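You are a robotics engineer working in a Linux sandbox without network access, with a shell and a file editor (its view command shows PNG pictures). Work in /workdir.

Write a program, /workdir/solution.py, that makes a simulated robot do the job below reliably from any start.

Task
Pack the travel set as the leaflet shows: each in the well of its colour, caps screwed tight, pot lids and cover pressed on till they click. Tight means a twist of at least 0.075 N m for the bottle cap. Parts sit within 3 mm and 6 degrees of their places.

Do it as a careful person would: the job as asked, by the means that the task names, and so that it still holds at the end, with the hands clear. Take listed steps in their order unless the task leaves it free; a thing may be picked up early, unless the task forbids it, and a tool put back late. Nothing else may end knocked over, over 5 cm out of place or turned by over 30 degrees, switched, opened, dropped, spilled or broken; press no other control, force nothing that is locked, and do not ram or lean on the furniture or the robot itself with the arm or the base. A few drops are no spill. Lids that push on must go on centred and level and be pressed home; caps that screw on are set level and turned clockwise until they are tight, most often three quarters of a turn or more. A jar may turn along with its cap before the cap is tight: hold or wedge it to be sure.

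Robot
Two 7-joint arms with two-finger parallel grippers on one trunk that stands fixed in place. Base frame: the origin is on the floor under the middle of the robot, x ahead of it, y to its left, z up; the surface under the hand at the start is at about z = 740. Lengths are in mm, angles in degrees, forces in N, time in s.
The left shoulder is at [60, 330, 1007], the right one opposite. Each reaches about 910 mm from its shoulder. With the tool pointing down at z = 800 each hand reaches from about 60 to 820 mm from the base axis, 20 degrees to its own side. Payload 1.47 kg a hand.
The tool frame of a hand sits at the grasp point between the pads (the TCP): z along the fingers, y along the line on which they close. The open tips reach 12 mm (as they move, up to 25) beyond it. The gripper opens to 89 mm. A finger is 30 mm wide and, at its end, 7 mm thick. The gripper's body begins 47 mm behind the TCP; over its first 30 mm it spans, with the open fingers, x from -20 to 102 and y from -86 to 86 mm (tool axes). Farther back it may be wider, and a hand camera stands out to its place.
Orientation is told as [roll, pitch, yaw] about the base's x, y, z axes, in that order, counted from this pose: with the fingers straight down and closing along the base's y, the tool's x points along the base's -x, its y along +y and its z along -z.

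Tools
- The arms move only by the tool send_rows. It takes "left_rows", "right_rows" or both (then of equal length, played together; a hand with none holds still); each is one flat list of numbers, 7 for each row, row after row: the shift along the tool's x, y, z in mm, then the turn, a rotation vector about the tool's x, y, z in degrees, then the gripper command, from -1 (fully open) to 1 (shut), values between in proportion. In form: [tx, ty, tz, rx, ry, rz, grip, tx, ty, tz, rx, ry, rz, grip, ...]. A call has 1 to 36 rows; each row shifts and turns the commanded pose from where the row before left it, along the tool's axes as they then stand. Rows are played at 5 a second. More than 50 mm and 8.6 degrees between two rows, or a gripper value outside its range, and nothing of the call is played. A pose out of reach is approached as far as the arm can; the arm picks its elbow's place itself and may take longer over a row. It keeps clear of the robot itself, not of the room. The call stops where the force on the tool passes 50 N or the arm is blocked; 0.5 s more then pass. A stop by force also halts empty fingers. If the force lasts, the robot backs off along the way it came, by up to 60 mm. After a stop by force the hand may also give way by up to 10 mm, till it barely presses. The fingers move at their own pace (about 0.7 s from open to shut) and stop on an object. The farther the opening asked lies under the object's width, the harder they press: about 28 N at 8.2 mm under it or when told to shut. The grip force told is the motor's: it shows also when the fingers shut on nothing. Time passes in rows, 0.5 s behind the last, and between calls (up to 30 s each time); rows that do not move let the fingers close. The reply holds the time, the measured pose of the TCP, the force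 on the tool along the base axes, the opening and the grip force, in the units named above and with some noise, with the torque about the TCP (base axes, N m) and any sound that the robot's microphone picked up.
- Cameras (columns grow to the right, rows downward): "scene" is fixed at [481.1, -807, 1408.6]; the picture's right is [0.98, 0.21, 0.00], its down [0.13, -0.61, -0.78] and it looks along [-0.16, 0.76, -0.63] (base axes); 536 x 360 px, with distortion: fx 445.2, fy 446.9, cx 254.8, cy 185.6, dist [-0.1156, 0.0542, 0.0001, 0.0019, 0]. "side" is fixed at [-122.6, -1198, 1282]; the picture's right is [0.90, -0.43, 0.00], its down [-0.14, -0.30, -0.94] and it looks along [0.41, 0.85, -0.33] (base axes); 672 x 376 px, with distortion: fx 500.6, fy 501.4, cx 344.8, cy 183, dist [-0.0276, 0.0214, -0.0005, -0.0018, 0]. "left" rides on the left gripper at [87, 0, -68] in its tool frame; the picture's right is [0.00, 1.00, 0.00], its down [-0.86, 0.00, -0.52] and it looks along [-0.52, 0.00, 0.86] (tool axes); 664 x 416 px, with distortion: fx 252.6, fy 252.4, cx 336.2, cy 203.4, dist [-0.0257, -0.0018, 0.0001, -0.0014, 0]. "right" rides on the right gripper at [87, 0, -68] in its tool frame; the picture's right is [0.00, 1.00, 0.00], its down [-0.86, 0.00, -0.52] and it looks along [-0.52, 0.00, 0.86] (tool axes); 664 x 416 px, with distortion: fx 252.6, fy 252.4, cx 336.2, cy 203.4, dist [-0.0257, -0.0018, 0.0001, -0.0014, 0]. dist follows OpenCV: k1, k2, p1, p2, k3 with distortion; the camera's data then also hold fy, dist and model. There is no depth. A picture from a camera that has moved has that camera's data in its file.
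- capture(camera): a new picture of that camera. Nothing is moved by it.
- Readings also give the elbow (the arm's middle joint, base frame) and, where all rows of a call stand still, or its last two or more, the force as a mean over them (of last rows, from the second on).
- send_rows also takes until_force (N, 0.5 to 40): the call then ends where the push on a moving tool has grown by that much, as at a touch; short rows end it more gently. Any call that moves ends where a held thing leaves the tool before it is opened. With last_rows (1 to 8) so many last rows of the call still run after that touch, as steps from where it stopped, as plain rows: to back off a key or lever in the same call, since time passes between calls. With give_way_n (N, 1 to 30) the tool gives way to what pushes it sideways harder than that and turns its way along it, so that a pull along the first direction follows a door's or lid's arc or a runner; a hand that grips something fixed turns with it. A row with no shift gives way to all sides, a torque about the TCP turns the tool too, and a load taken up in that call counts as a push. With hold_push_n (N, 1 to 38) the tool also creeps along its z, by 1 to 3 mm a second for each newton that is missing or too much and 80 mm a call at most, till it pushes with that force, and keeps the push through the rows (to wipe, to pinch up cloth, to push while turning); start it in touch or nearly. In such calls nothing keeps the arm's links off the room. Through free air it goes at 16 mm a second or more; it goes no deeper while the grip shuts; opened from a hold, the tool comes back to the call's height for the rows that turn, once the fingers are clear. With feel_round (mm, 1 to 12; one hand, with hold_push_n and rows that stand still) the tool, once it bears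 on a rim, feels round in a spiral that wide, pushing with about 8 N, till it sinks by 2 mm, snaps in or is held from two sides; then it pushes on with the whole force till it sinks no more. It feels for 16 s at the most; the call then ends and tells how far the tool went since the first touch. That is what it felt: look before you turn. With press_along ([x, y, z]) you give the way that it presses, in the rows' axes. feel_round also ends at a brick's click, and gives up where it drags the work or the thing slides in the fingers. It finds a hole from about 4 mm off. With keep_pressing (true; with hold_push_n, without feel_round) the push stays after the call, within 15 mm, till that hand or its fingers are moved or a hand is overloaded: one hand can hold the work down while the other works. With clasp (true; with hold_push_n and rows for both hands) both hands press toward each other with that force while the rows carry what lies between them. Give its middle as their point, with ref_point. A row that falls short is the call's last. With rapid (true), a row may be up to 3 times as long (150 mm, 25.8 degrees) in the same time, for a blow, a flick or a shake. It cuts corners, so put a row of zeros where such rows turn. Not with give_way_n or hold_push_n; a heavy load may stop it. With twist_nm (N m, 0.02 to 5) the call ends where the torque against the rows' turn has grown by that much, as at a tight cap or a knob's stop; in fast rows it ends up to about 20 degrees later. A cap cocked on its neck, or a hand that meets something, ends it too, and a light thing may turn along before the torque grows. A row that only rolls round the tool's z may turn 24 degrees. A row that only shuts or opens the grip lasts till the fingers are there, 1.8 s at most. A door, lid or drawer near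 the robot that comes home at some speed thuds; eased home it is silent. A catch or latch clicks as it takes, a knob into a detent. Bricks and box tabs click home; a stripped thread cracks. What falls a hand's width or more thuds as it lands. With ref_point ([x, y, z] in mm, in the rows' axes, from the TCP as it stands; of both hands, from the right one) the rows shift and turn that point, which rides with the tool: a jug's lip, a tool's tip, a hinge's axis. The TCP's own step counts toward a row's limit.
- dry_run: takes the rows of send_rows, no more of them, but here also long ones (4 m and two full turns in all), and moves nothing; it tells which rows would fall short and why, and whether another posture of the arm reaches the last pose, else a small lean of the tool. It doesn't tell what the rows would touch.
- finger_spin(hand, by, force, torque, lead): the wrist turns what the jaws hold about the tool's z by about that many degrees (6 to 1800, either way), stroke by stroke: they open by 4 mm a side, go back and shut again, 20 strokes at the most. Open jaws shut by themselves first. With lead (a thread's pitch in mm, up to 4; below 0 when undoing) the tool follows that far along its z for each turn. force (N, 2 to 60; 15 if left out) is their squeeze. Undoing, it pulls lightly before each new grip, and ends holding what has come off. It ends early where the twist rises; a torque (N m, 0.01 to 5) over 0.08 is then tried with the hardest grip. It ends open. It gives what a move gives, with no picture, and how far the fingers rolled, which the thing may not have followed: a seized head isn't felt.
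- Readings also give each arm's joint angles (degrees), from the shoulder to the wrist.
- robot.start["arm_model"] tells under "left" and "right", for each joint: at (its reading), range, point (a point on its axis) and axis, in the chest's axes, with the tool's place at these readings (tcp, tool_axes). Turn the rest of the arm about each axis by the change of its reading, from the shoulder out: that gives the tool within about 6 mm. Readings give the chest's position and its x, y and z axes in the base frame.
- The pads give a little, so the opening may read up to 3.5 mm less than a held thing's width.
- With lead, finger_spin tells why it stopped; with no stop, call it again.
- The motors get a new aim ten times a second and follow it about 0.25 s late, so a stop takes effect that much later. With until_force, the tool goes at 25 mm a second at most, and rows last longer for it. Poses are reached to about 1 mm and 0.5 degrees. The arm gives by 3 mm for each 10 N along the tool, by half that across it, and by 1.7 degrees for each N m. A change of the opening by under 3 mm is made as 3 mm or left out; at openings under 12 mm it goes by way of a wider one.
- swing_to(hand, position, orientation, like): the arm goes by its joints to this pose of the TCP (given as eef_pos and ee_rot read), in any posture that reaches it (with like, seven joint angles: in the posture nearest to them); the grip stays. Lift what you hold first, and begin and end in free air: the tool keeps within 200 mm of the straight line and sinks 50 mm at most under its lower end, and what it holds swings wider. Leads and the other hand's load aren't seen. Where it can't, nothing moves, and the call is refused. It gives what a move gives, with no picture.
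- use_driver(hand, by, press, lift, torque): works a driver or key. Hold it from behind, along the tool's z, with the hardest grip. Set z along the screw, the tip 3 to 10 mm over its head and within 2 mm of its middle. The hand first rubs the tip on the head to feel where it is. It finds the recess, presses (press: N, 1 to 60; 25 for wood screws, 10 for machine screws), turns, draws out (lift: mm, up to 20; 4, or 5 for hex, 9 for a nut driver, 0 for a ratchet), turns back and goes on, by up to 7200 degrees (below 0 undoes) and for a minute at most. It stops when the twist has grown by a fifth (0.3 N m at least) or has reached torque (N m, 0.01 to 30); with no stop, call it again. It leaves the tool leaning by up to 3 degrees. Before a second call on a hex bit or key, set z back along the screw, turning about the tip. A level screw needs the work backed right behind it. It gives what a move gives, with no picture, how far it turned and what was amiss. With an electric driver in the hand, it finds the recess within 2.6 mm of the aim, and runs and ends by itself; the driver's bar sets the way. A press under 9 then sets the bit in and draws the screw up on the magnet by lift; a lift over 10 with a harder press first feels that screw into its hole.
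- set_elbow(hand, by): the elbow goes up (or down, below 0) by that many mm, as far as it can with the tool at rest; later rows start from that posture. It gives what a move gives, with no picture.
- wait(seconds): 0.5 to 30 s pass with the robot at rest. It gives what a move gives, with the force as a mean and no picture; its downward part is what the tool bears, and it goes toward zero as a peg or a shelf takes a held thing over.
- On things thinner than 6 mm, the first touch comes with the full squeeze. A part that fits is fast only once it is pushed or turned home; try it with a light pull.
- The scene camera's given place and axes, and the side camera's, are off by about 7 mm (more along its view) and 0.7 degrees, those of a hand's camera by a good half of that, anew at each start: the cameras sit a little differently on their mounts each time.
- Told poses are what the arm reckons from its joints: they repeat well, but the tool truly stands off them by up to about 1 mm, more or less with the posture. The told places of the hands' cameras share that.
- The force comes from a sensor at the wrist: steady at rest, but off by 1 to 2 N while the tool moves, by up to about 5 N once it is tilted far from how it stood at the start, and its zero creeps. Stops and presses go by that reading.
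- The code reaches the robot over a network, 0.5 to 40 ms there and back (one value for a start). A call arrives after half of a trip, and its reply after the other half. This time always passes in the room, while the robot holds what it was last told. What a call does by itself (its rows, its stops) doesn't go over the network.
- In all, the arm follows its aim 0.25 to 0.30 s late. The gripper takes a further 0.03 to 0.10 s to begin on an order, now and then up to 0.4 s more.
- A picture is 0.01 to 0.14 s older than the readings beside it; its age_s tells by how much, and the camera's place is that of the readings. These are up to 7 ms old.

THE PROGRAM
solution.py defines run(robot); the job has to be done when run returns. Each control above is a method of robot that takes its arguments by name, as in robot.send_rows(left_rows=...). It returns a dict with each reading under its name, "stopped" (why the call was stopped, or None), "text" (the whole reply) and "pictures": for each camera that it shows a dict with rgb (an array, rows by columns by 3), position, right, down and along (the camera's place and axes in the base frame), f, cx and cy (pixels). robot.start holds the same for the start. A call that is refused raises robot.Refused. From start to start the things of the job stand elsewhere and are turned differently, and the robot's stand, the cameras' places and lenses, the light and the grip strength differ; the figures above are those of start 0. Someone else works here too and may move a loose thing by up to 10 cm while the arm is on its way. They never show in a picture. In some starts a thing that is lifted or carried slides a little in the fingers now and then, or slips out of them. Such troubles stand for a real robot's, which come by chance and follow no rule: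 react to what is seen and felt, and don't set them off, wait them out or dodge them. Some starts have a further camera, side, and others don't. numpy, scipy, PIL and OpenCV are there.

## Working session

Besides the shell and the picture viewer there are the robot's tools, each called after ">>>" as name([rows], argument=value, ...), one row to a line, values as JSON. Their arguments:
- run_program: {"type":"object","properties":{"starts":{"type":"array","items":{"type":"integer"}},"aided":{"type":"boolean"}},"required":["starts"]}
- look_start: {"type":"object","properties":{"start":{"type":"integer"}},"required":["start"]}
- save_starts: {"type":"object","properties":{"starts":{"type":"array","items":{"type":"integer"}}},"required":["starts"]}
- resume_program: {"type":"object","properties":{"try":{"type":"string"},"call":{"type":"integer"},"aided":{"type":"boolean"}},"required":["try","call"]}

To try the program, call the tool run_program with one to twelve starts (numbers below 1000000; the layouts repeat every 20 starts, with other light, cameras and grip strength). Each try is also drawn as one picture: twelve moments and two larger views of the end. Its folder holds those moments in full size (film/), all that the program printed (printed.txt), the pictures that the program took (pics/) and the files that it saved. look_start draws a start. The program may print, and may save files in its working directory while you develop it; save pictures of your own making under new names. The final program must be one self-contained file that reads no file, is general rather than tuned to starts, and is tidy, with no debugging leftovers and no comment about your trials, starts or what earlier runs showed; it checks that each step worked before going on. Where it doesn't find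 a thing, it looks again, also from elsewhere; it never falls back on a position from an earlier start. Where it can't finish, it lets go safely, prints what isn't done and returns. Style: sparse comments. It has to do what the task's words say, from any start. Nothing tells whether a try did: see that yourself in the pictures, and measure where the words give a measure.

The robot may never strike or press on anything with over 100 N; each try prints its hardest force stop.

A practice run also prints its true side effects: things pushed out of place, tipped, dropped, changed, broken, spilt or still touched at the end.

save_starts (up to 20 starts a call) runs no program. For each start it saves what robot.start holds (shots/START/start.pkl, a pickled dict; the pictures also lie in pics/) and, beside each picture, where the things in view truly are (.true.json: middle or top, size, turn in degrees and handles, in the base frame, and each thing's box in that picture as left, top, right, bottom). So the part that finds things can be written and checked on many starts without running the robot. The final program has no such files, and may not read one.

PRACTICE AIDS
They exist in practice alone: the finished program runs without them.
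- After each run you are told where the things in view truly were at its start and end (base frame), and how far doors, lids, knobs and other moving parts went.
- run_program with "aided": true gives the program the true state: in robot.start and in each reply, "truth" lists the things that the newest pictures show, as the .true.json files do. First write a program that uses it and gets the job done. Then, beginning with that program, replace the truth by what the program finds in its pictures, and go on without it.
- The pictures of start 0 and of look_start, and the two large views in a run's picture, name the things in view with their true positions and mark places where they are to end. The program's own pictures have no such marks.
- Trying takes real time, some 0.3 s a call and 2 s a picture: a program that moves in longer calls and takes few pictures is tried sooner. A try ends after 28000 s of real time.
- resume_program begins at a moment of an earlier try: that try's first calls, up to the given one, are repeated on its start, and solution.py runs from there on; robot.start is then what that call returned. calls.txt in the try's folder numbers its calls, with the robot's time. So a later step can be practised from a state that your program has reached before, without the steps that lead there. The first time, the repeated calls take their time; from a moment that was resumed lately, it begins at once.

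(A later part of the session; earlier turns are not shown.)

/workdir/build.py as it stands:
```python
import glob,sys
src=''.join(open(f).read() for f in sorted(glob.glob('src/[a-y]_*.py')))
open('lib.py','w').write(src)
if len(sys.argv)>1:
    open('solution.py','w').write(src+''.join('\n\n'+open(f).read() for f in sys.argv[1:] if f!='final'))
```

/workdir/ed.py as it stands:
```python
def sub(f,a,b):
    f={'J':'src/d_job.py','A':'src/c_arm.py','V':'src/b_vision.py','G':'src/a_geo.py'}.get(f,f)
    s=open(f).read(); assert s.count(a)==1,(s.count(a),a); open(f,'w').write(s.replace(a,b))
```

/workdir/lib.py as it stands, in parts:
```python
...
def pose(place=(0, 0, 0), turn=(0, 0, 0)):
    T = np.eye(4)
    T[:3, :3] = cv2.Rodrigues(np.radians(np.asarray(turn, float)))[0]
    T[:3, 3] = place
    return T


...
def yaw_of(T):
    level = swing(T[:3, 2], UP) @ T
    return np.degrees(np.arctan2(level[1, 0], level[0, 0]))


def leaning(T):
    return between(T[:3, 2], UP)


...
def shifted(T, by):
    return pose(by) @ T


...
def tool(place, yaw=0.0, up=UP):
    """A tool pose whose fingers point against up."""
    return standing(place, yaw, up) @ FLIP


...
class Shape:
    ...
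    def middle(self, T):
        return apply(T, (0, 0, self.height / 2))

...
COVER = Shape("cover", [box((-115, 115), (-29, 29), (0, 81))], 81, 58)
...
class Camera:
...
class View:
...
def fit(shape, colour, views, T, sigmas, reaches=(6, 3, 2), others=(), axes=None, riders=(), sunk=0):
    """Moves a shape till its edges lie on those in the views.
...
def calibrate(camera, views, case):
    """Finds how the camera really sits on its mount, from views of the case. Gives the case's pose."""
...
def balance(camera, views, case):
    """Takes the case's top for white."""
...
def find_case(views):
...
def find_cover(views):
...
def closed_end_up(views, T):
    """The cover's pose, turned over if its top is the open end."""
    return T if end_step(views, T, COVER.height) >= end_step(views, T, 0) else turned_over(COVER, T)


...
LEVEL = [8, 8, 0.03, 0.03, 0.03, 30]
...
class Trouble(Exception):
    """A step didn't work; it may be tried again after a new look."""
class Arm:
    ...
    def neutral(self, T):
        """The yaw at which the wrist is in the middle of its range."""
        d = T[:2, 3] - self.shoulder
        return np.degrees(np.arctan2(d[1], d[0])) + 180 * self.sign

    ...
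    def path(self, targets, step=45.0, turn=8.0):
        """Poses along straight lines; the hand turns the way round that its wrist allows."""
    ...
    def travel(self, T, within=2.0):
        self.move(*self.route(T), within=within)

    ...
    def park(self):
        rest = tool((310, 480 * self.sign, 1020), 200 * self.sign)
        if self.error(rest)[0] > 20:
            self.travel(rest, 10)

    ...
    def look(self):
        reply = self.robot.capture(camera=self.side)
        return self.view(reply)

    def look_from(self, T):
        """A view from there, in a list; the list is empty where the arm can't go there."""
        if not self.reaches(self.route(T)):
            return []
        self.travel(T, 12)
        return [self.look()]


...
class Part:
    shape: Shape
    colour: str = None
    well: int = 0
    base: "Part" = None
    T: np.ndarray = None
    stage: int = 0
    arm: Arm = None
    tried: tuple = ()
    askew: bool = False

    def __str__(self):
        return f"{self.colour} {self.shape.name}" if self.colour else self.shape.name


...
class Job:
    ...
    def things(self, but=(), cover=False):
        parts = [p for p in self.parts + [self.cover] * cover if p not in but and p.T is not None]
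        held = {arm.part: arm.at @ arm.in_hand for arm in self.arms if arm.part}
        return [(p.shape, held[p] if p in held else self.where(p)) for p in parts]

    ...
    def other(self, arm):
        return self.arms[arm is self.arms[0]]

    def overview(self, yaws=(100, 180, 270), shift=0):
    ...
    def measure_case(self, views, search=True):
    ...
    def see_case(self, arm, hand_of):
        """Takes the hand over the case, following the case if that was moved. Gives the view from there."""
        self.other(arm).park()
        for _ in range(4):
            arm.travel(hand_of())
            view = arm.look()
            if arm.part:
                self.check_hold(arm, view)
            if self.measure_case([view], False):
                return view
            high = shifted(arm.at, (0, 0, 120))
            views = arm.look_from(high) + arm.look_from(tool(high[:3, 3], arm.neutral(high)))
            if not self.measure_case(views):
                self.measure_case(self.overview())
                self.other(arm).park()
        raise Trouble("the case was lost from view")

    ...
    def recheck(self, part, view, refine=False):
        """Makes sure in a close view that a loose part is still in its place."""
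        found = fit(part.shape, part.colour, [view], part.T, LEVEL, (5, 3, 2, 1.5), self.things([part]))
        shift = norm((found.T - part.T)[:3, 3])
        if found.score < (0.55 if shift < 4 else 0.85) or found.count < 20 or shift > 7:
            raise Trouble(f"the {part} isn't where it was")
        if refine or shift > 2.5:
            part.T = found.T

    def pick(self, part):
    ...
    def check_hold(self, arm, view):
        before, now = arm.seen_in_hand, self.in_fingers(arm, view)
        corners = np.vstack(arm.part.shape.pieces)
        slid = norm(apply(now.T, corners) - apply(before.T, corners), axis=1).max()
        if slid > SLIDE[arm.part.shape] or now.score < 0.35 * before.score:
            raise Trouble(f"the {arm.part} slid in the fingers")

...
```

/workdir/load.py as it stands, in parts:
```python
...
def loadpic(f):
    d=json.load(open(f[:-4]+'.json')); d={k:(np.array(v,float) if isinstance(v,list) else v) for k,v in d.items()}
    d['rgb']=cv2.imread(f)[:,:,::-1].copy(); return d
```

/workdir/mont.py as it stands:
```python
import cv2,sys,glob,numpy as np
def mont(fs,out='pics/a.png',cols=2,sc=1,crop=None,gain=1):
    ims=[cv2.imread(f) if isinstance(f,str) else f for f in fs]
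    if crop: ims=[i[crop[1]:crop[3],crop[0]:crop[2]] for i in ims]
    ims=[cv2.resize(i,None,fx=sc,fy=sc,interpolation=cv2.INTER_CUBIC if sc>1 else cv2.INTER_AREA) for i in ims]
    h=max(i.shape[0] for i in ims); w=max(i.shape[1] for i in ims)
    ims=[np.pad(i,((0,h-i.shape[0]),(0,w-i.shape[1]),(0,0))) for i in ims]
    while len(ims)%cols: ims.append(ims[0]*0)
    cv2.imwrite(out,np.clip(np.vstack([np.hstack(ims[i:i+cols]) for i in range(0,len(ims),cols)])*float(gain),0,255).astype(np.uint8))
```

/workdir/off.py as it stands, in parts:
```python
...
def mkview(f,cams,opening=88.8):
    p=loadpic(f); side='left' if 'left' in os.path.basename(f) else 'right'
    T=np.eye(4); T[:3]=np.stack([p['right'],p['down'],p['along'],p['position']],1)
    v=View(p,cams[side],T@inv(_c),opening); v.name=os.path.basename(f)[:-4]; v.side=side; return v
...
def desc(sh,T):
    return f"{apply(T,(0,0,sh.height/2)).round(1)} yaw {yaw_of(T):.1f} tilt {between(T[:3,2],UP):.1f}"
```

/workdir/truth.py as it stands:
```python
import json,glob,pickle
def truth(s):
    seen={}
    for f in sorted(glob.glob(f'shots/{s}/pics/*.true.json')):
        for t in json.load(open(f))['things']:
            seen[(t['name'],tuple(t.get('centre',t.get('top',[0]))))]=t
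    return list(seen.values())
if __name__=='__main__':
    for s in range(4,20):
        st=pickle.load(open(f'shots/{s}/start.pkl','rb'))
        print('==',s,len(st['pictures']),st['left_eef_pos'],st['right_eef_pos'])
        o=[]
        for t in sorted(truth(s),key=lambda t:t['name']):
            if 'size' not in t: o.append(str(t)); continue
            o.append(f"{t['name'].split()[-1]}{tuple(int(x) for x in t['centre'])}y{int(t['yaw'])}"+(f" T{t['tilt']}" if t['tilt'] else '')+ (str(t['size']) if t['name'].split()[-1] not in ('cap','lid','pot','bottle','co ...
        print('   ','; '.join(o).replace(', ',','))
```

View /workdir/runs/042_start42/film.png

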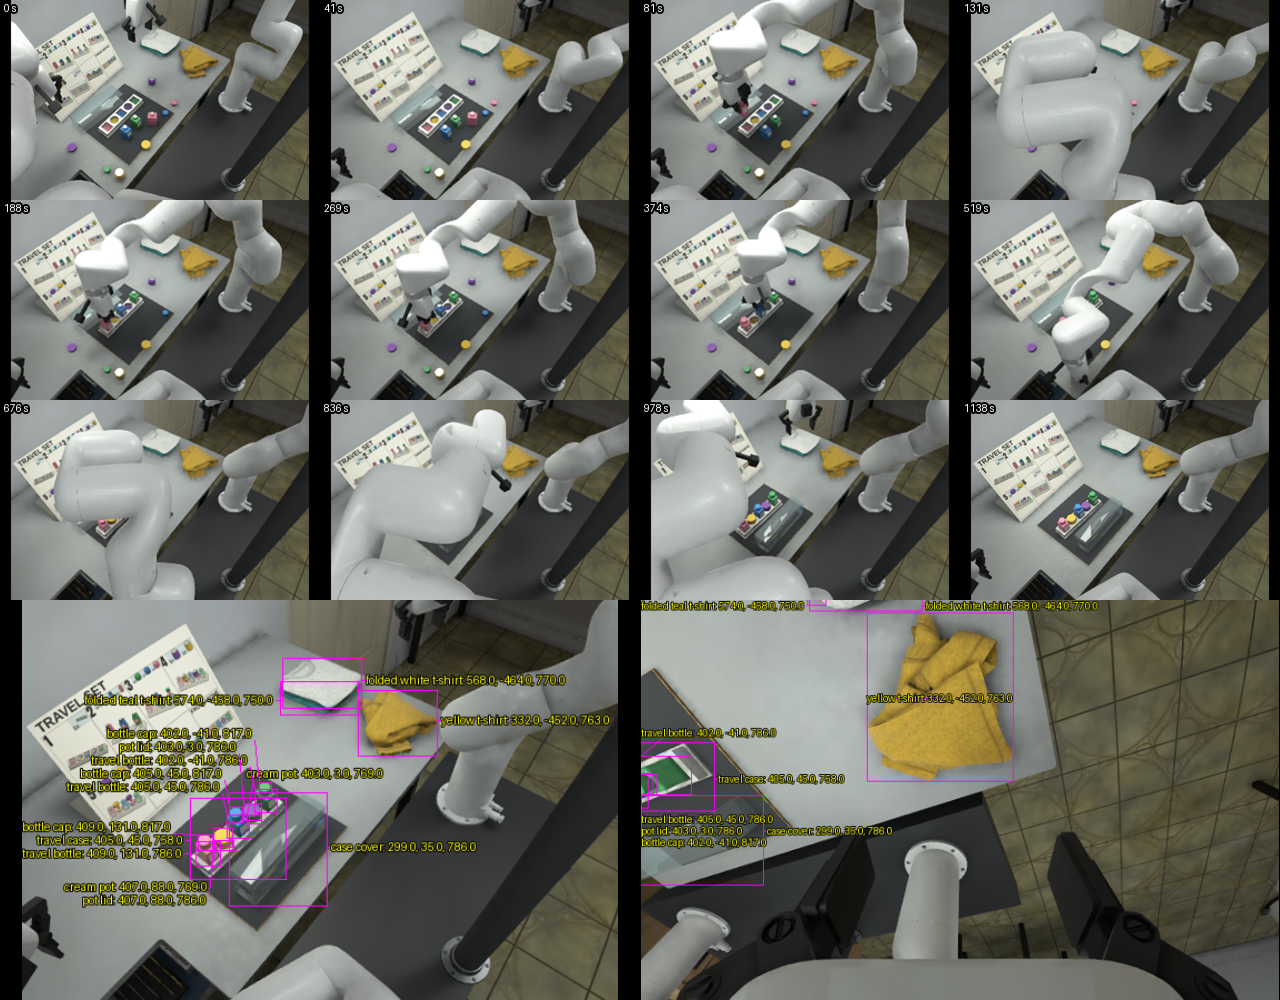

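```bash
cd /workdir && ls runs/042_start42 && ls runs/042_start42/pics | wc -l && ls runs/042_start42/pics | grep png | tail -130 | tr '\n' ' '; echo; head -5 runs/042_start42/calls.txt; tail -5 runs/042_start42/calls.txt; cat dev.py res.py t14.py; cat resume.json
```

```text
calls.txt
film
film.png
pics
printed.txt
solution.py
332
159_right.png 171_right.png 174_right.png 228_right.png 231_right.png 238_right.png 243_right.png 245_right.png 253_right.png 256_right.png 306_right.png 309_right.png 316_right.png 319_right.png 321_right.png 330_right.png 332_right.png 380_right.png 383_right.png 391_right.png 394_right.png 396_right.png 404_right.png 407_right.png 415_right.png 418_right.png 420_right.png 429_right.png 434_left.png 441_left.png 444_left.png 446_left.png 454_left.png 472_left.png 475_left.png 482_left.png 486_left.png 488_left.png 497_left.png 517_left.png 520_left.png 523_left.png 526_left.png 529_left.png 532_left.png 535_left.png 571_left.png 574_left.png 577_left.png 580_left.png 583_left.png 586_left.png 596_left.png 599_left.png 602_left.png 605_right.png 608_right.png 611_right.png 615_left.png 618_left.png 621_left.png 624_left.png 627_left.png 631_left.png 640_left.png 643_left.png 646_left.png 649_left.png 652_right.png 655_right.png 658_right.png 661_right.png 666_left.png 669_left.png 672_left.png 675_left.png 678_left.png 681_left.png 690_left.png 693_left.png 696_left.png 699_right.png 702_right.png 706_right.png 710_left.png 713_left.png 716_left.png 719_left.png 722_left.png 725_left.png 734_left.png 737_left.png 740_left.png 743_left.png 746_right.png 750_right.png 753_right.png 756_right.png 760_left.png 763_left.png 766_left.png 769_left.png 772_left.png 775_left.png 784_left.png 787_left.png 791_left.png 794_right.png 797_right.png 800_right.png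 804_left.png 807_left.png 810_left.png 813_left.png 816_left.png 819_left.png 828_left.png 831_left.png 834_left.png 838_left.png 841_right.png 844_right.png 847_right.png 850_right.png 854_left.png 857_left.png 860_left.png 863_left.png 866_left.png 869_left.png 
1 3.6 s send_rows
2 7.2 s send_rows
3 7.2 s dry_run
4 8.4 s send_rows
5 8.4 s capture
816 1131.7 s send_rows
817 1132.7 s send_rows
818 1133.4 s send_rows
819 1134.4 s send_rows
820 1138.2 s send_rows
np.set_printoptions(suppress=True)
import sys as _sys, time as _time
_L=open('log.txt','w'); _N=[0,0.0]
def _log(*a): print(f"[{_N[0]} {_N[1]:.0f}s]",*a,file=_L,flush=True)
def _d(sh,T): return f"{sh.middle(T).round(1)} y{yaw_of(T):.1f} t{leaning(T):.1f}"
_fit=fit
def fit(shape,colour,views,T,*a,**k):
    f=_fit(shape,colour,views,T,*a,**k); who=_sys._getframe(1).f_code.co_name
    if who in ('<listcomp>','<genexpr>'): who=_sys._getframe(2).f_code.co_name
    if who not in ('find_part','settle','find_cover','in_fingers','fallen','find_loose','likeliest','likeness','search_cover'):
        ax=k.get('axes'); d=shape.middle(f.T)-shape.middle(T); r=turn_of(f.T@inv(T))
        if ax is not None: d=d@ax[:3,:3]; r=r@ax[:3,:3]
        _log('   fit',who,colour or '',shape.name,len(views),_d(shape,f.T),'d',d.round(1),r.round(1),f"s{f.score:.2f} n{f.count}")
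    return f
def _wrap(cls,name,post):
    o=getattr(cls,name)
    def w(self,*a,**k):
        r=o(self,*a,**k); post(self,r,*a); return r
    setattr(cls,name,w)
_wrap(Arm,'feel',lambda s,r,*a:_log('   feel',_sys._getframe(2).f_code.co_name,s.side,s.at[:3,3].round(1),f"left {r:.1f}",'off',apply(inv(a[0]),s.at[:3,3])[:2].round(1),s.force))
_wrap(Arm,'take',lambda s,r,*a:_log('   take',s.part,s.side,f"w{s.width} yaw {yaw_of(s.at@FLIP):.0f} pitch {np.degrees(np.arcsin(s.at[2,0])):.0f} j7 {s.wrist}",s.part.shape.middle(s.in_hand).round(1)))
_inf=Job.in_fingers
def _i2(arm,view):
    r=_inf(arm,view); (lambda:None)(); _c=lambda:0
    if _sys._getframe(1).f_code.co_name=='check_hold':
        b=arm.seen_in_hand; c=np.vstack(arm.part.shape.pieces); _log('   HOLD',arm.part,f"slid {norm(apply(r.T,c)-apply(b.T,c),axis=1).max():.1f} s{b.score:.2f}>{r.score:.2f}")
    return r
Job.in_fingers=staticmethod(_i2)
def _near(p):
    tr=[t for t in _TR.get('now') or [] if t['name'].endswith(p.shape.name)]
    if p.T is None or not tr: return ''
    t=min(tr,key=lambda t:norm(p.shape.middle(p.T)-t['centre'])); return f"true {t['centre']} t{t['tilt']}"
_wrap(Job,'search',lambda s,r,p,*a:_log('   found',p,'stage',p.stage,None if p.T is None else _d(p.shape,p.T),_near(p)))
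_ti=Trouble.__init__
def _t(self,*a): _log('TROUBLE',*a); _ti(self,*a)
Trouble.__init__=_t
_pack=Job.pack
def _p(self,part): _log('PACK',part); return _pack(self,part)
Job.pack=_p
import pickle as _pk
_look=Arm.look; _JOB=[]; _ji=Job.__init__
def _j(self,r): _JOB.append(self); _ji(self,r)
Job.__init__=_j
_LK=open('looks.pkl','wb')
def _lk(self):
    v=_look(self); J=_JOB[0]
    _pk.dump(dict(call=_N[0],side=self.side,told=v.told,hand=self.at,width=self.width,mount=self.camera.mount,white=self.camera.white,case=J.case,board=J.board,
      parts=[(p.shape.name,p.colour,p.well,p.T,p.stage) for p in J.parts+[J.cover]],held=str(self.part),in_hand=self.in_hand,truth=_TR.get('now'),who=_sys._getframe(1).f_code.co_name),_LK); _LK.flush()
    return v
Arm.look=_lk
_TR={'last':{}}
def _truth(o,n):
    tr=o.get('truth')
    if not tr or not _JOB: return
    tr=tr['things'] if isinstance(tr,dict) else tr
    _TR['now']=tr
    for a in _JOB[0].arms:
        if a.part and n=='capture' and a.side in o['pictures']:
            c=a.part.shape.middle(a.at@a.in_hand); ts=[t for t in tr if t['name'].endswith(a.part.shape.name)]
            if ts:
                t=min(ts,key=lambda t:norm(c-t['centre'])); _log('   TRUE held',a.part,'off',((t['centre']-c)@a.at[:3,:3]).round(1),'tilt',t['tilt'],'est',round(leaning(a.at@a.in_hand)))
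    if n=='capture':
        for t in tr:
            if 'centre' not in t or t['name'].split()[-1] not in ('cap','lid','pot','bottle','cover','case'): continue
            seen=_TR['last'].setdefault(t['name'],[])
            if _N[0]>50 and t['centre'][2]<800 and all(norm(np.subtract(t['centre'],c))>6 for c in seen) and not any(a.part and norm(a.part.shape.middle(a.at@a.in_hand)-t['centre'])<8 for a in _JOB[0].arms) and (abs(apply(inv(_JOB[0].case),t['centre'])[1])>8 or 'case' in t['name']):
                _log('   TRUE new',t['name'],t['centre'],'tilt',t['tilt'])
            seen.append(t['centre'])
class _Proxy:
    def __init__(s,r): s.r=r; s.start=r.start; s.Refused=r.Refused; s.f=open('calls_full.txt','w')
    def __getattr__(s,n):
        def call(**k):
            o=getattr(s.r,n)(**k); _N[0]+=1; _N[1]=o.get('clock',_N[1])
            side='left' if 'left_rows' in k or k.get('camera')=='left' else 'right'
            fr=_sys._getframe(1); names=[]
            while fr and len(names)<4: names.append(fr.f_code.co_name); fr=fr.f_back
            heard=[l for l in o['text'].splitlines() if l.startswith('heard')]
            if n=='dry_run':
                line=o['text'][:200]
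                if 'short' in line: _log('   dry',side,names[2],line[line.find('('):])
            elif n=='capture': line=''
            else: line=f"{o[side+'_eef_pos']} {o[side+'_ee_rot']} F{o[side+'_contact_force']} M{o[side+'_moment']} w{o[side+'_grip_width']} f{o[side+'_finger_force']} j{o[side+'_joint angles']} {o['stopped'] or ''} {heard or ''}"
            print(_N[0],n,side,'<'.join(names[1:]),line,file=s.f,flush=True)
            _truth(o,n)
            if heard: _log('   ',heard,names[1:])
            if o['stopped'] and 'until_force' not in k: _log('   stop',names[1:],o['stopped'][:150],o[side+'_moment'])
            return o
        return call
_run=run
def run(robot):
    _run(_Proxy(robot)); _log('END')
def restore(robot, run, call):
    looks=[]
    with open(f'/workdir/runs/{run}/looks.pkl','rb') as f:
        try:
            while True: looks.append(_pk.load(f))
        except EOFError: pass
    every=looks; looks=[l for l in looks if l['call']<=call]
    robot.start.setdefault('pictures',{})
    J=Job(robot); L=looks[-1]; S={s.name:s for s in (BOTTLE,POT,CAP,LID,COVER)}
    J.case,J.board=L['case'],L['board']; J.views=[]; J.first_views=[]
    for n,c,w,T,st in L['parts'][:-1]:
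        base=next((p for p in J.parts if p.colour==c),None)
        J.parts.append(Part(S[n],c,w,base,T,st))
    J.cover.T,J.cover.stage=L['parts'][-1][3:]
    for a in J.arms:
        l=[l for l in looks if l['side']==a.side][-1]
        m=[k for k in every if k['side']==a.side][-1]; a.camera.mount,a.camera.white=m['mount'],m['white']; a.opening=a.width
        if l is L and L['held']!='None':
            a.part=next(p for p in J.parts+[J.cover] if str(p)==L['held']); a.in_hand=L['in_hand']; a.seen_in_hand=Fit(a.in_hand,.9,50); a.part.arm=a; a.held_width=a.width; a.opening=0
    return J
def part_named(J,n): return next(p for p in J.parts+[J.cover] if str(p)==n)
def which(robot):
    import glob,json
    for run,call in json.load(open('/workdir/resume.json')):
        line=open(f'/workdir/runs/{run}/calls_full.txt').read().split('\n')[:call]
        for l in line[::-1]:
            if ' send_rows ' in l:
                side=l.split()[2]; p=eval(l[l.index('['):l.index(']')+1])
                if norm(np.subtract(p,robot.start[side+'_eef_pos']))<1.5: return run,call
                break
    raise RuntimeError('no match')
def run(robot):
    robot=_Proxy(robot); J=restore(robot,*which(robot))
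    try:
        for p in J.parts+[J.cover]:
            if p.stage!=DONE: J.complete(p)
    except J.troubles as t: print(t)
    J.withdraw(); _log('END',[str(p) for p in J.parts+[J.cover] if p.stage!=DONE])
[["029_start28",464],["029_start31",593],["029_start34",620],["029_start22",452],["029_start38",511]]
```

```bash
cd /workdir && grep -n capture runs/042_start42/calls.txt | sed -n '96,130p' | cut -d: -f2 | tr '\n' ';'; echo; cat runs/042_start42/pics/586_left.json | head -c 900; python - <<'EOF'
from PIL import Image
ns=['571_left','577_left','583_left','586_left','631_left','681_left']
ims=[Image.open(f'/workdir/runs/042_start42/pics/{n}.png') for n in ns]
W,H=ims[0].size
o=Image.new('RGB',(W*2,H*3))
for i,m in enumerate(ims): o.paste(m,(i%2*W,i//2*H))
o.save('/workdir/pics/m42.png')
EOF
```

```text
578 838.4 s capture;587 852.4 s capture;590 855.7 s capture;593 858.9 s capture;596 862.1 s capture;599 863.4 s capture;602 866.6 s capture;605 869.8 s capture;608 873.0 s capture;612 886.3 s capture;615 889.7 s capture;618 892.3 s capture;621 896.0 s capture;624 898.8 s capture;627 903.0 s capture;636 913.2 s capture;639 916.5 s capture;642 919.9 s capture;645 921.1 s capture;648 924.3 s capture;651 927.8 s capture;655 933.6 s capture;658 937.0 s capture;661 939.6 s capture;664 943.3 s capture;667 946.1 s capture;670 950.3 s capture;679 964.3 s capture;682 967.6 s capture;685 970.8 s capture;688 974.0 s capture;691 975.2 s capture;694 978.5 s capture;697 981.7 s capture;700 984.9 s capture;
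{"position": [300.5, -50.7, 924.5], "right": [-1.0, 0.0011, 0.0037], "down": [0.0029, 0.8559, 0.5172], "along": [-0.0026, 0.5172, -0.8559], "f": 252.6, "cx": 336.2, "cy": 203.4, "fy": 252.4, "dist": [-0.0257, -0.0018, 0.0001, -0.0014, 0], "model": "radial", "age_s": 0.042}
```

View /workdir/pics/m42.png

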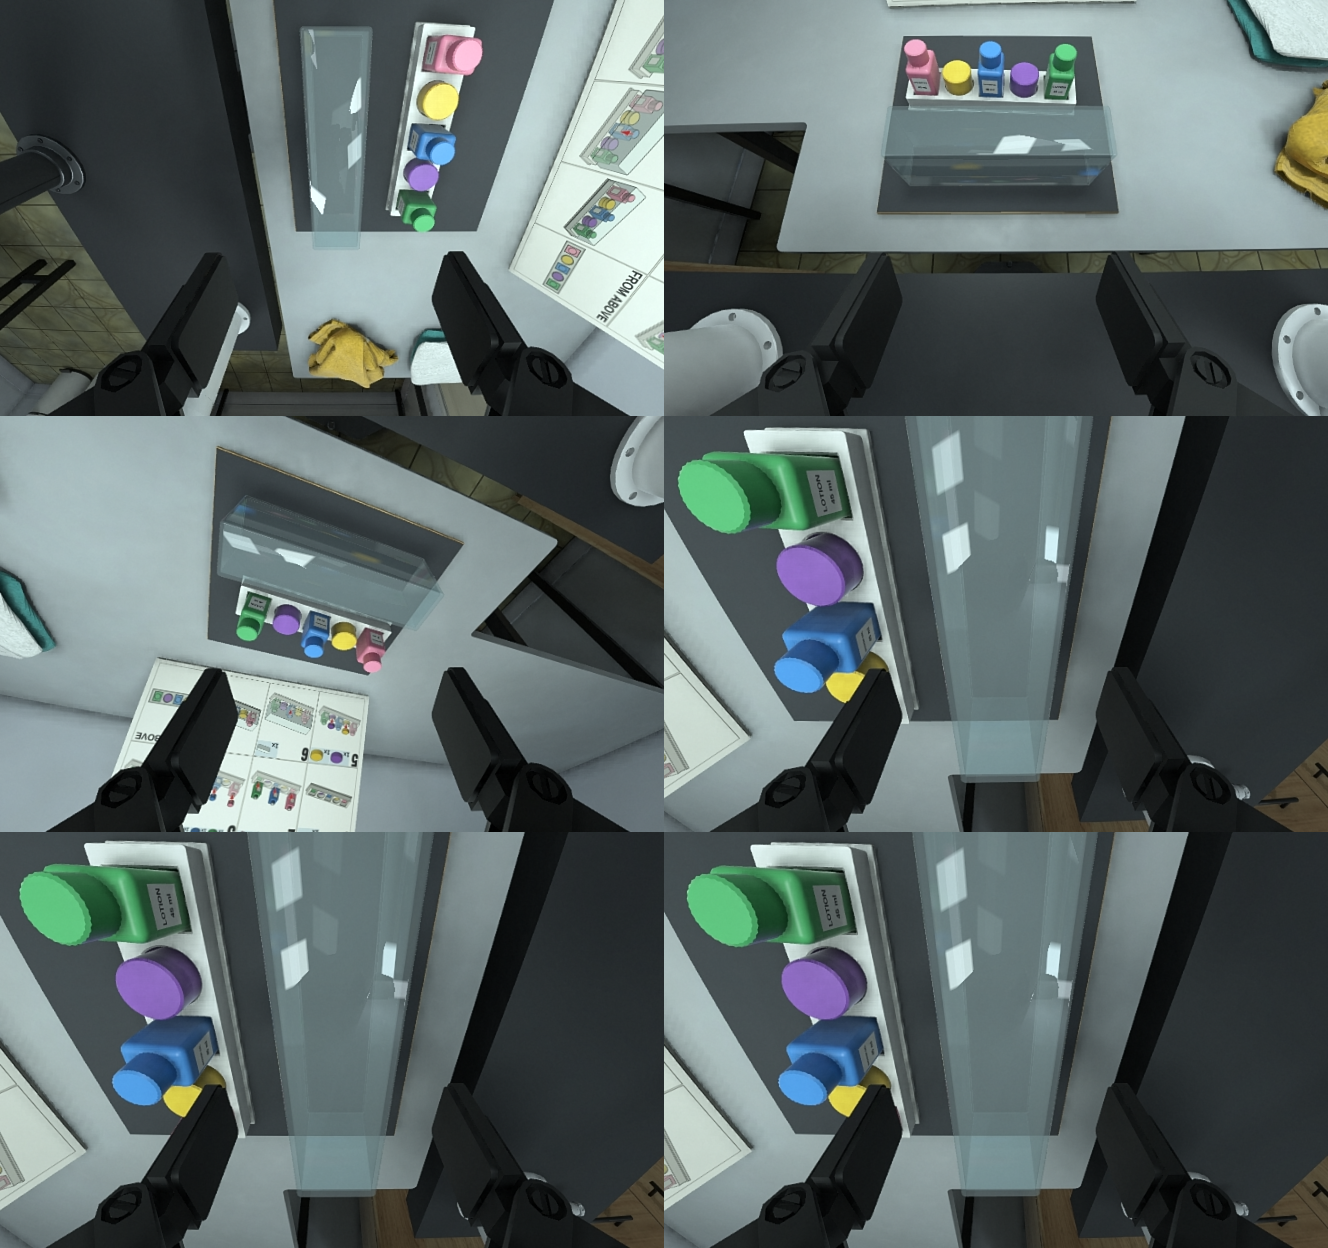

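```bash
cd /workdir && cat load.py lk.py | head -70; ls runs/042_start42/pics | grep png | head -22 | tr '\n' ' '
```

```text
import json,cv2,glob,numpy as np
def loadpic(f):
    d=json.load(open(f[:-4]+'.json')); d={k:(np.array(v,float) if isinstance(v,list) else v) for k,v in d.items()}
    d['rgb']=cv2.imread(f)[:,:,::-1].copy(); return d
from off import *
import pickle
def looks(run):
    L=[]
    with open(f'runs/{run}/looks.pkl','rb') as f:
        try:
            while True: L.append(pickle.load(f))
        except EOFError: pass
    fs=sorted([f for f in glob.glob(f'runs/{run}/pics/*_left.png')+glob.glob(f'runs/{run}/pics/*_right.png') if not os.path.basename(f).startswith('000')],key=lambda f:int(os.path.basename(f).split('_')[0]))
    fs=fs[len(fs)-len(L):]
    for l,f in zip(L,fs): l['file']=f
    return L
def view_of(l,L=None):
    c=Camera(); m=[k for k in L if k['side']==l['side']][-1] if L else l
    c.mount,c.white=m['mount'],m['white']; v=View(loadpic(l['file']),c,l['hand'],l['width']); v.l=l; return v
SH={s.name:s for s in (BOTTLE,POT,CAP,LID,COVER)}
000_left.png 000_right.png 000_scene.png 000_side.png 006_left.png 009_left.png 013_left.png 016_right.png 019_right.png 023_right.png 028_left.png 031_left.png 035_left.png 038_left.png 043_right.png 047_right.png 050_right.png 054_right.png 058_right.png 067_right.png 070_right.png 073_right.png 
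```

```bash
cd /workdir && cat off.py | head -40; cat > v30.py <<'EOF'
from lib import *
from load import loadpic
import glob,os,sys
run='042_start42'
def mk(f,cam,w=88.8):
    p=loadpic(f)
    # hand from the camera
    C=pose(p['position']); C[:3,:3]=Rotation.from_matrix(np.stack([p['right'],p['down'],p['along']],1)).as_matrix()
    M=pose((87,0,-68)); M[:3,:3]=Rotation.from_matrix(np.array([[0,1,0],[-0.855,0,-0.518],[-0.518,0,0.855]]).T).as_matrix()
    return View(p,cam,C@inv(M),w)
cam=Camera()
P=lambda n:f'runs/{run}/pics/{n:03d}_left.png'
own=[mk(P(n),cam) for n in (0,6,9,13,28,31,35,38)]
f=find_case(own); g=calibrate(cam,own,f.T); balance(cam,own,g.T); print(g.T[:3,3],g.score,cam.white)
if __name__=='__main__':
  for ns,r in (((571,574,577,580,583),586),((615,618,621,624,627),631),((666,669,672,675,678),681)):
    vs=[mk(P(n),cam) for n in ns]
    c=find_cover(vs); T=closed_end_up(vs,c.T)
    print('found',COVER.middle(T).round(1),round(yaw_of(T),1),round(leaning(T),1),round(c.score,2),c.count)
    v=mk(P(r),cam)
    for reaches in ((5,3,2,1.5),(5,3,2),(5,3),(3,2)):
        k=fit(COVER,None,[v],T,LEVEL,reaches)
        print('  re',reaches,COVER.middle(k.T).round(1),round(yaw_of(k.T),1),round(k.score,2),k.count)
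EOF
python v30.py
```

```text
import glob,json,time,os,re
from lib import *
from load import loadpic
from mont import mont
from truth import truth
_c=np.eye(4); _c[:3,3]=[87,0,-68]; _r=np.array([0,1,0.]); _a=unit(np.array([-.515,0,.857])); _c[:3,:3]=np.stack([_r,np.cross(_a,_r),_a],1)
def mkview(f,cams,opening=88.8):
    p=loadpic(f); side='left' if 'left' in os.path.basename(f) else 'right'
    T=np.eye(4); T[:3]=np.stack([p['right'],p['down'],p['along'],p['position']],1)
    v=View(p,cams[side],T@inv(_c),opening); v.name=os.path.basename(f)[:-4]; v.side=side; return v
def views(run,cams): return [mkview(f,cams) for f in sorted(glob.glob(f'runs/{run}/pics/*_left.png')+glob.glob(f'runs/{run}/pics/*_right.png'))]
def draw(v,items,sc=1,gain=1.3,free=False):
    im=np.clip(v.raw[:,:,::-1]*gain,0,255).astype(np.uint8)
    if free: im[v.free==0]=im[v.free==0]//2+np.uint8([60,0,0])
    im=cv2.resize(im,None,fx=sc,fy=sc,interpolation=cv2.INTER_CUBIC)
    for sh,T in items:
        if sh is CASE: P=[apply(T,CASE_POINTS)]
        else: P=[v.outline(apply(T,p))[0] for p in sh.pieces]+([apply(T,ring(sh.foil,sh.height,24))] if sh.foil else [])
        for u in v.project(np.vstack(P)):
            if abs(u).max()<3000: cv2.circle(im,tuple(((u+.5)*sc-.5).round().astype(int)),0 if sc<2 else 1,(0,0,255),-1)
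    return im
def desc(sh,T):
    return f"{apply(T,(0,0,sh.height/2)).round(1)} yaw {yaw_of(T):.1f} tilt {between(T[:3,2],UP):.1f}"
[403.92703549  35.62659151 745.86008641] 0.9358383551931939 [1.2130802 1.3149395 1.3051482]
found [299.7  35.4 785.8] -89.9 0.1 0.89 638
  re (5, 3, 2, 1.5) [299.7  26.3 785.8] -89.9 0.99 161
  re (5, 3, 2) [299.7  26.3 785.8] -89.9 1.0 162
  re (5, 3) [299.7  26.2 785.8] -89.9 1.0 162
  re (3, 2) [299.7  36.7 785.8] -89.9 1.0 165
found [299.9  35.4 785.6] -89.9 0.1 0.92 656
  re (5, 3, 2, 1.5) [299.7  27.  785.6] -89.9 1.0 163
  re (5, 3, 2) [299.7  27.  785.6] -89.9 1.0 163
  re (5, 3) [299.7  26.9 785.6] -89.9 1.0 162
  re (3, 2) [299.7  36.6 785.6] -89.9 1.0 166
found [299.7  35.4 786.1] -89.8 0.1 0.91 646
  re (5, 3, 2, 1.5) [299.7  27.2 786.1] -89.9 0.98 159
  re (5, 3, 2) [299.7  27.2 786.1] -89.9 0.98 159
  re (5, 3) [299.7  26.8 786. ] -89.9 0.93 152
  re (3, 2) [299.7  35.9 786.1] -89.9 0.98 162
```

```bash
cd /workdir && ls runs/042_start48/pics | grep png | head -20 | tr '\n' ' '; echo; ls runs/042_start48/pics | grep png | tail -85 | tr '\n' ' '
```

```text
000_left.png 000_right.png 000_scene.png 000_side.png 006_left.png 009_left.png 013_left.png 016_right.png 019_right.png 023_right.png 028_left.png 031_left.png 035_left.png 038_left.png 043_right.png 047_right.png 050_right.png 054_right.png 058_right.png 067_right.png 
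419_right.png 422_right.png 424_right.png 432_right.png 438_left.png 445_left.png 448_left.png 450_left.png 464_left.png 469_left.png 472_left.png 475_left.png 478_right.png 481_right.png 484_right.png 488_right.png 496_right.png 499_right.png 501_right.png 509_right.png 527_right.png 530_right.png 537_right.png 540_right.png 542_right.png 551_right.png 569_right.png 572_right.png 575_right.png 578_right.png 581_right.png 584_right.png 588_right.png 623_right.png 626_right.png 629_right.png 632_right.png 635_right.png 638_right.png 645_right.png 649_right.png 667_right.png 670_right.png 673_right.png 677_right.png 680_right.png 685_left.png 688_left.png 691_left.png 694_right.png 697_right.png 700_right.png 704_right.png 707_right.png 710_right.png 713_right.png 716_right.png 722_left.png 729_left.png 732_left.png 735_left.png 746_left.png 775_right.png 778_right.png 782_right.png 785_right.png 788_right.png 793_left.png 796_left.png 799_left.png 802_left.png 805_right.png 808_right.png 811_right.png 814_right.png 818_right.png 821_right.png 825_right.png 828_right.png 831_right.png 834_right.png 841_right.png 844_right.png 846_right.png 855_right.png 
```

View /workdir/runs/042_start48/film.png

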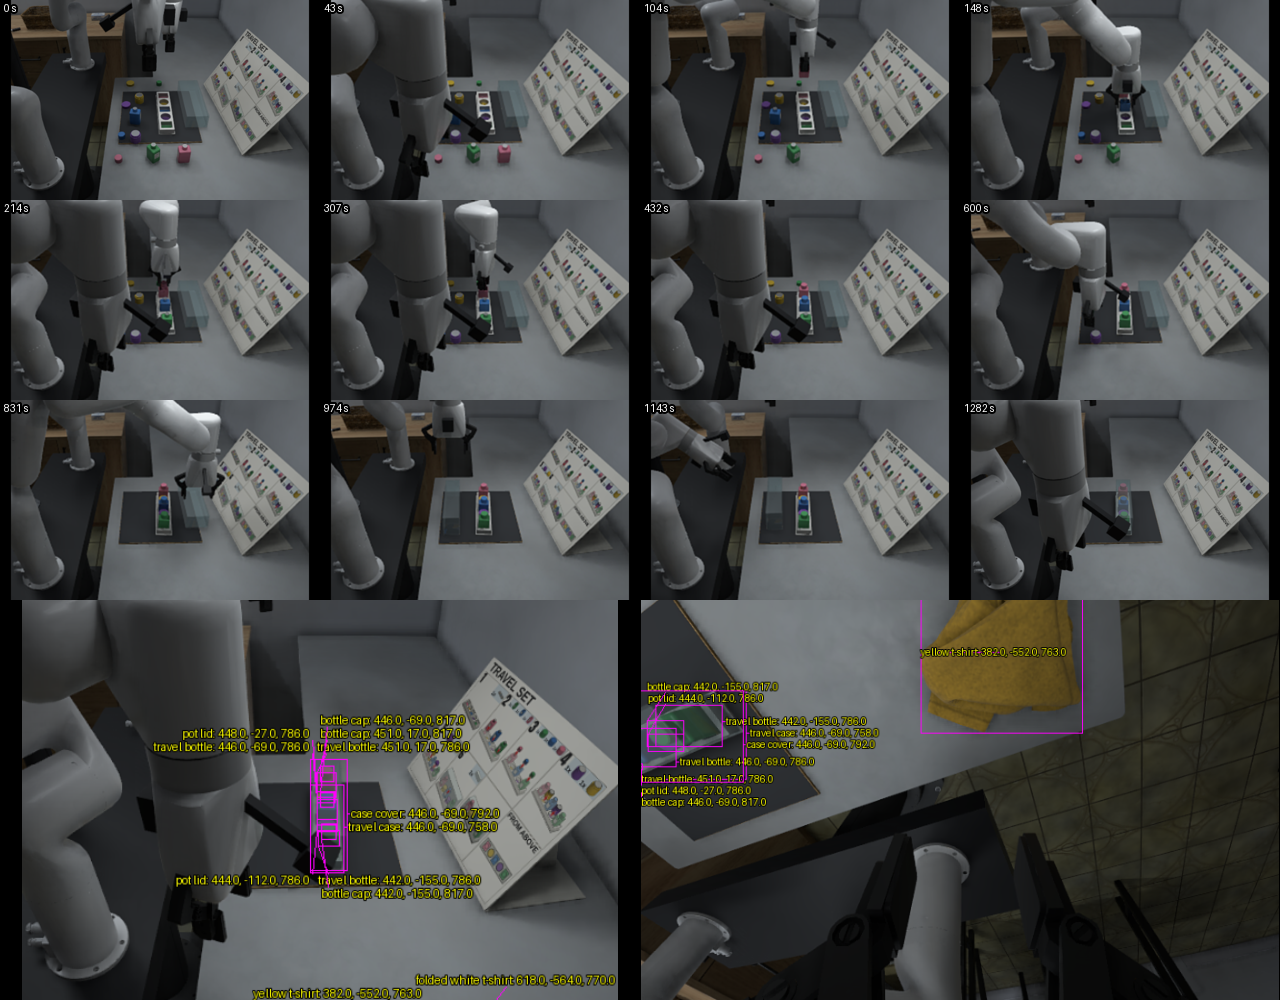

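```bash
cd /workdir && python - <<'EOF'
from PIL import Image, ImageDraw
import numpy as np
ns=['638_right','645_right','649_right','722_left','729_left','732_left','735_left','746_left']
ims=[Image.fromarray(np.clip(np.asarray(Image.open(f'/workdir/runs/042_start48/pics/{n}.png').convert('RGB'))*1.5,0,255).astype('uint8')) for n in ns]
W,H=ims[0].size
o=Image.new('RGB',(W*2,H*4))
for i,m in enumerate(ims):
    ImageDraw.Draw(m).text((5,5),ns[i],fill=(255,255,0)); o.paste(m,(i%2*W,i//2*H))
o.resize((W*2*4//5,H*4*4//5)).save('/workdir/pics/m48.png')
EOF
```

```text
(no output)
```

View /workdir/pics/m48.png

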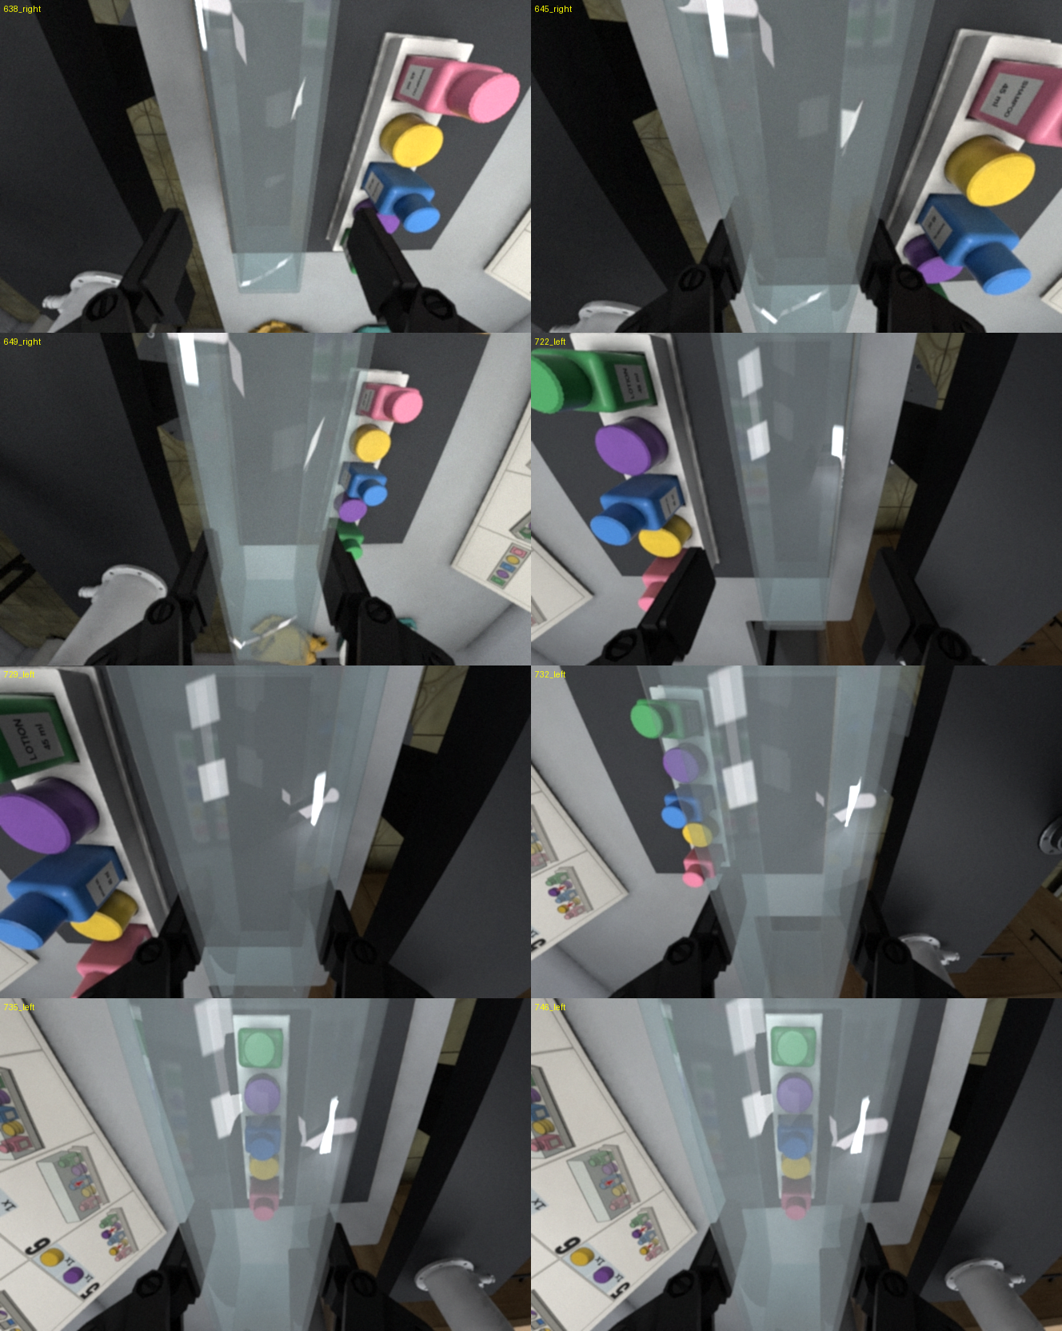

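```bash
cd /workdir && cat > v31.py <<'EOF'
from off import *
cams={'left':Camera(),'right':Camera()}
run='042_start48'
def V(n):
    return mkview(glob.glob(f'runs/{run}/pics/{n:03d}_[lr]*.png')[0] if n else None,cams)
vs=[mkview(f,cams) for f in sorted(glob.glob(f'runs/{run}/pics/0[0-5]*_left.png')+glob.glob(f'runs/{run}/pics/0[0-5]*_right.png')) if int(os.path.basename(f)[:3])<=54]
f=find_case(vs)
for s,c in cams.items():
    own=[v for v in vs if v.side==s]; g=calibrate(c,own,f.T); balance(c,own,g.T); print(s,g.score)
for ns,r in (((623,626,629,632,635),638),((704,707,710,713,716),722),((818,821,825,828,831),834)):
    vs=[V(n) for n in ns]
    c=find_cover(vs); T=closed_end_up(vs,c.T)
    print('found',desc(COVER,T),round(c.score,2),c.count)
    for reaches in ((5,3,2,1.5),(3,2,1.5),(2,1.5)):
        k=fit(COVER,None,[V(r)],T,LEVEL,reaches)
        print('  re',reaches,desc(COVER,k.T),round(k.score,2),k.count)
EOF
python v31.py
```

```text
left 0.9251216772744291
right 0.9539136795903438
found [336.7 -46.5 785.6] yaw -90.3 tilt 0.0 0.82 585
  re (5, 3, 2, 1.5) [337.3 -47.2 785.6] yaw -90.1 tilt 0.0 0.69 118
  re (3, 2, 1.5) [337.3 -47.2 785.6] yaw -90.1 tilt 0.0 0.69 119
  re (2, 1.5) [337.3 -47.2 785.6] yaw -90.1 tilt 0.0 0.69 119
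found [327.6 -64.  785.5] yaw -90.3 tilt 0.1 0.88 623
  re (5, 3, 2, 1.5) [328.  -70.2 785.5] yaw -90.3 tilt 0.1 0.95 158
  re (3, 2, 1.5) [328.  -60.8 785.5] yaw -90.2 tilt 0.1 0.95 159
  re (2, 1.5) [328.  -60.8 785.5] yaw -90.2 tilt 0.1 0.95 159
found [336.8 -39.3 785.6] yaw -90.3 tilt 0.0 0.8 598
  re (5, 3, 2, 1.5) [337.2 -40.9 785.6] yaw -90.5 tilt 0.0 0.81 138
  re (3, 2, 1.5) [337.2 -40.9 785.6] yaw -90.4 tilt 0.0 0.8 137
  re (2, 1.5) [337.1 -40.8 785.6] yaw -90.3 tilt 0.0 0.8 136
```

```bash
cd /workdir && cat > e41.py <<'EOF'
from ed import sub
sub('J', '''        """Makes sure in a close view that a loose part is still in its place."""
        found = fit(part.shape, part.colour, [view], part.T, LEVEL, (5, 3, 2, 1.5), self.things([part]))
        shift = norm((found.T - part.T)[:3, 3])
        if found.score < (0.55 if shift < 4 else 0.85) or found.count < 20 or shift > 7:
            raise Trouble(f"the {part} isn't where it was")
        if refine or shift > 2.5:
            part.T = found.T
''', '''        """Checks in a close view that a loose part is still there. A new search that finds it there settles it."""
        found = fit(part.shape, part.colour, [view], part.T, LEVEL, (5, 3, 2, 1.5), self.things([part]))
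        if part is self.cover:  # this view shows too little of its ends
            along = part.T[:3, 0]
            found.T = shifted(found.T, along * ((part.T - found.T)[:3, 3] @ along))
        shift = norm((found.T - part.T)[:3, 3])
        if found.score < (0.55 if shift < 4 else 0.85) or found.count < 20 or shift > 7:
            before, part.doubted = part.doubted, part.shape.middle(part.T)
            if before is None or norm(before - part.doubted) > 3:
                raise Trouble(f"the {part} isn't where it was")
        elif refine or shift > 2.5:
            part.T = found.T
''')
sub('J', '''    tried: tuple = ()
''', '''    tried: tuple = ()
    doubted: np.ndarray = None
''')
sub('J', '''        for _ in range(4):
            arm.travel(hand_of())
            view = arm.look()
            if arm.part:
                self.check_hold(arm, view)
            if self.measure_case([view], False):
                return view
            high = shifted(arm.at, (0, 0, 120))
            views = arm.look_from(high) + arm.look_from(tool(high[:3, 3], arm.neutral(high)))
            if not self.measure_case(views):
                self.measure_case(self.overview())
                self.other(arm).park()
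''', '''        unmoved = False
        for _ in range(4):
            arm.travel(hand_of())
            view = arm.look()
            if arm.part:
                self.check_hold(arm, view)
            if self.measure_case([view], False) or unmoved:
                return view
            before, high = self.case, shifted(arm.at, (0, 0, 120))
            views = arm.look_from(high) + arm.look_from(tool(high[:3, 3], arm.neutral(high)))
            seen = self.measure_case(views) or self.measure_case(self.overview())
            unmoved = seen and norm((self.case - before)[:3, 3]) < 2
            self.other(arm).park()
''')
EOF
python e41.py && awk 'length>120{print FILENAME": "FNR}' src/*.py; python build.py dev.py; python -c "import lib"
```

```text
(no output)
```

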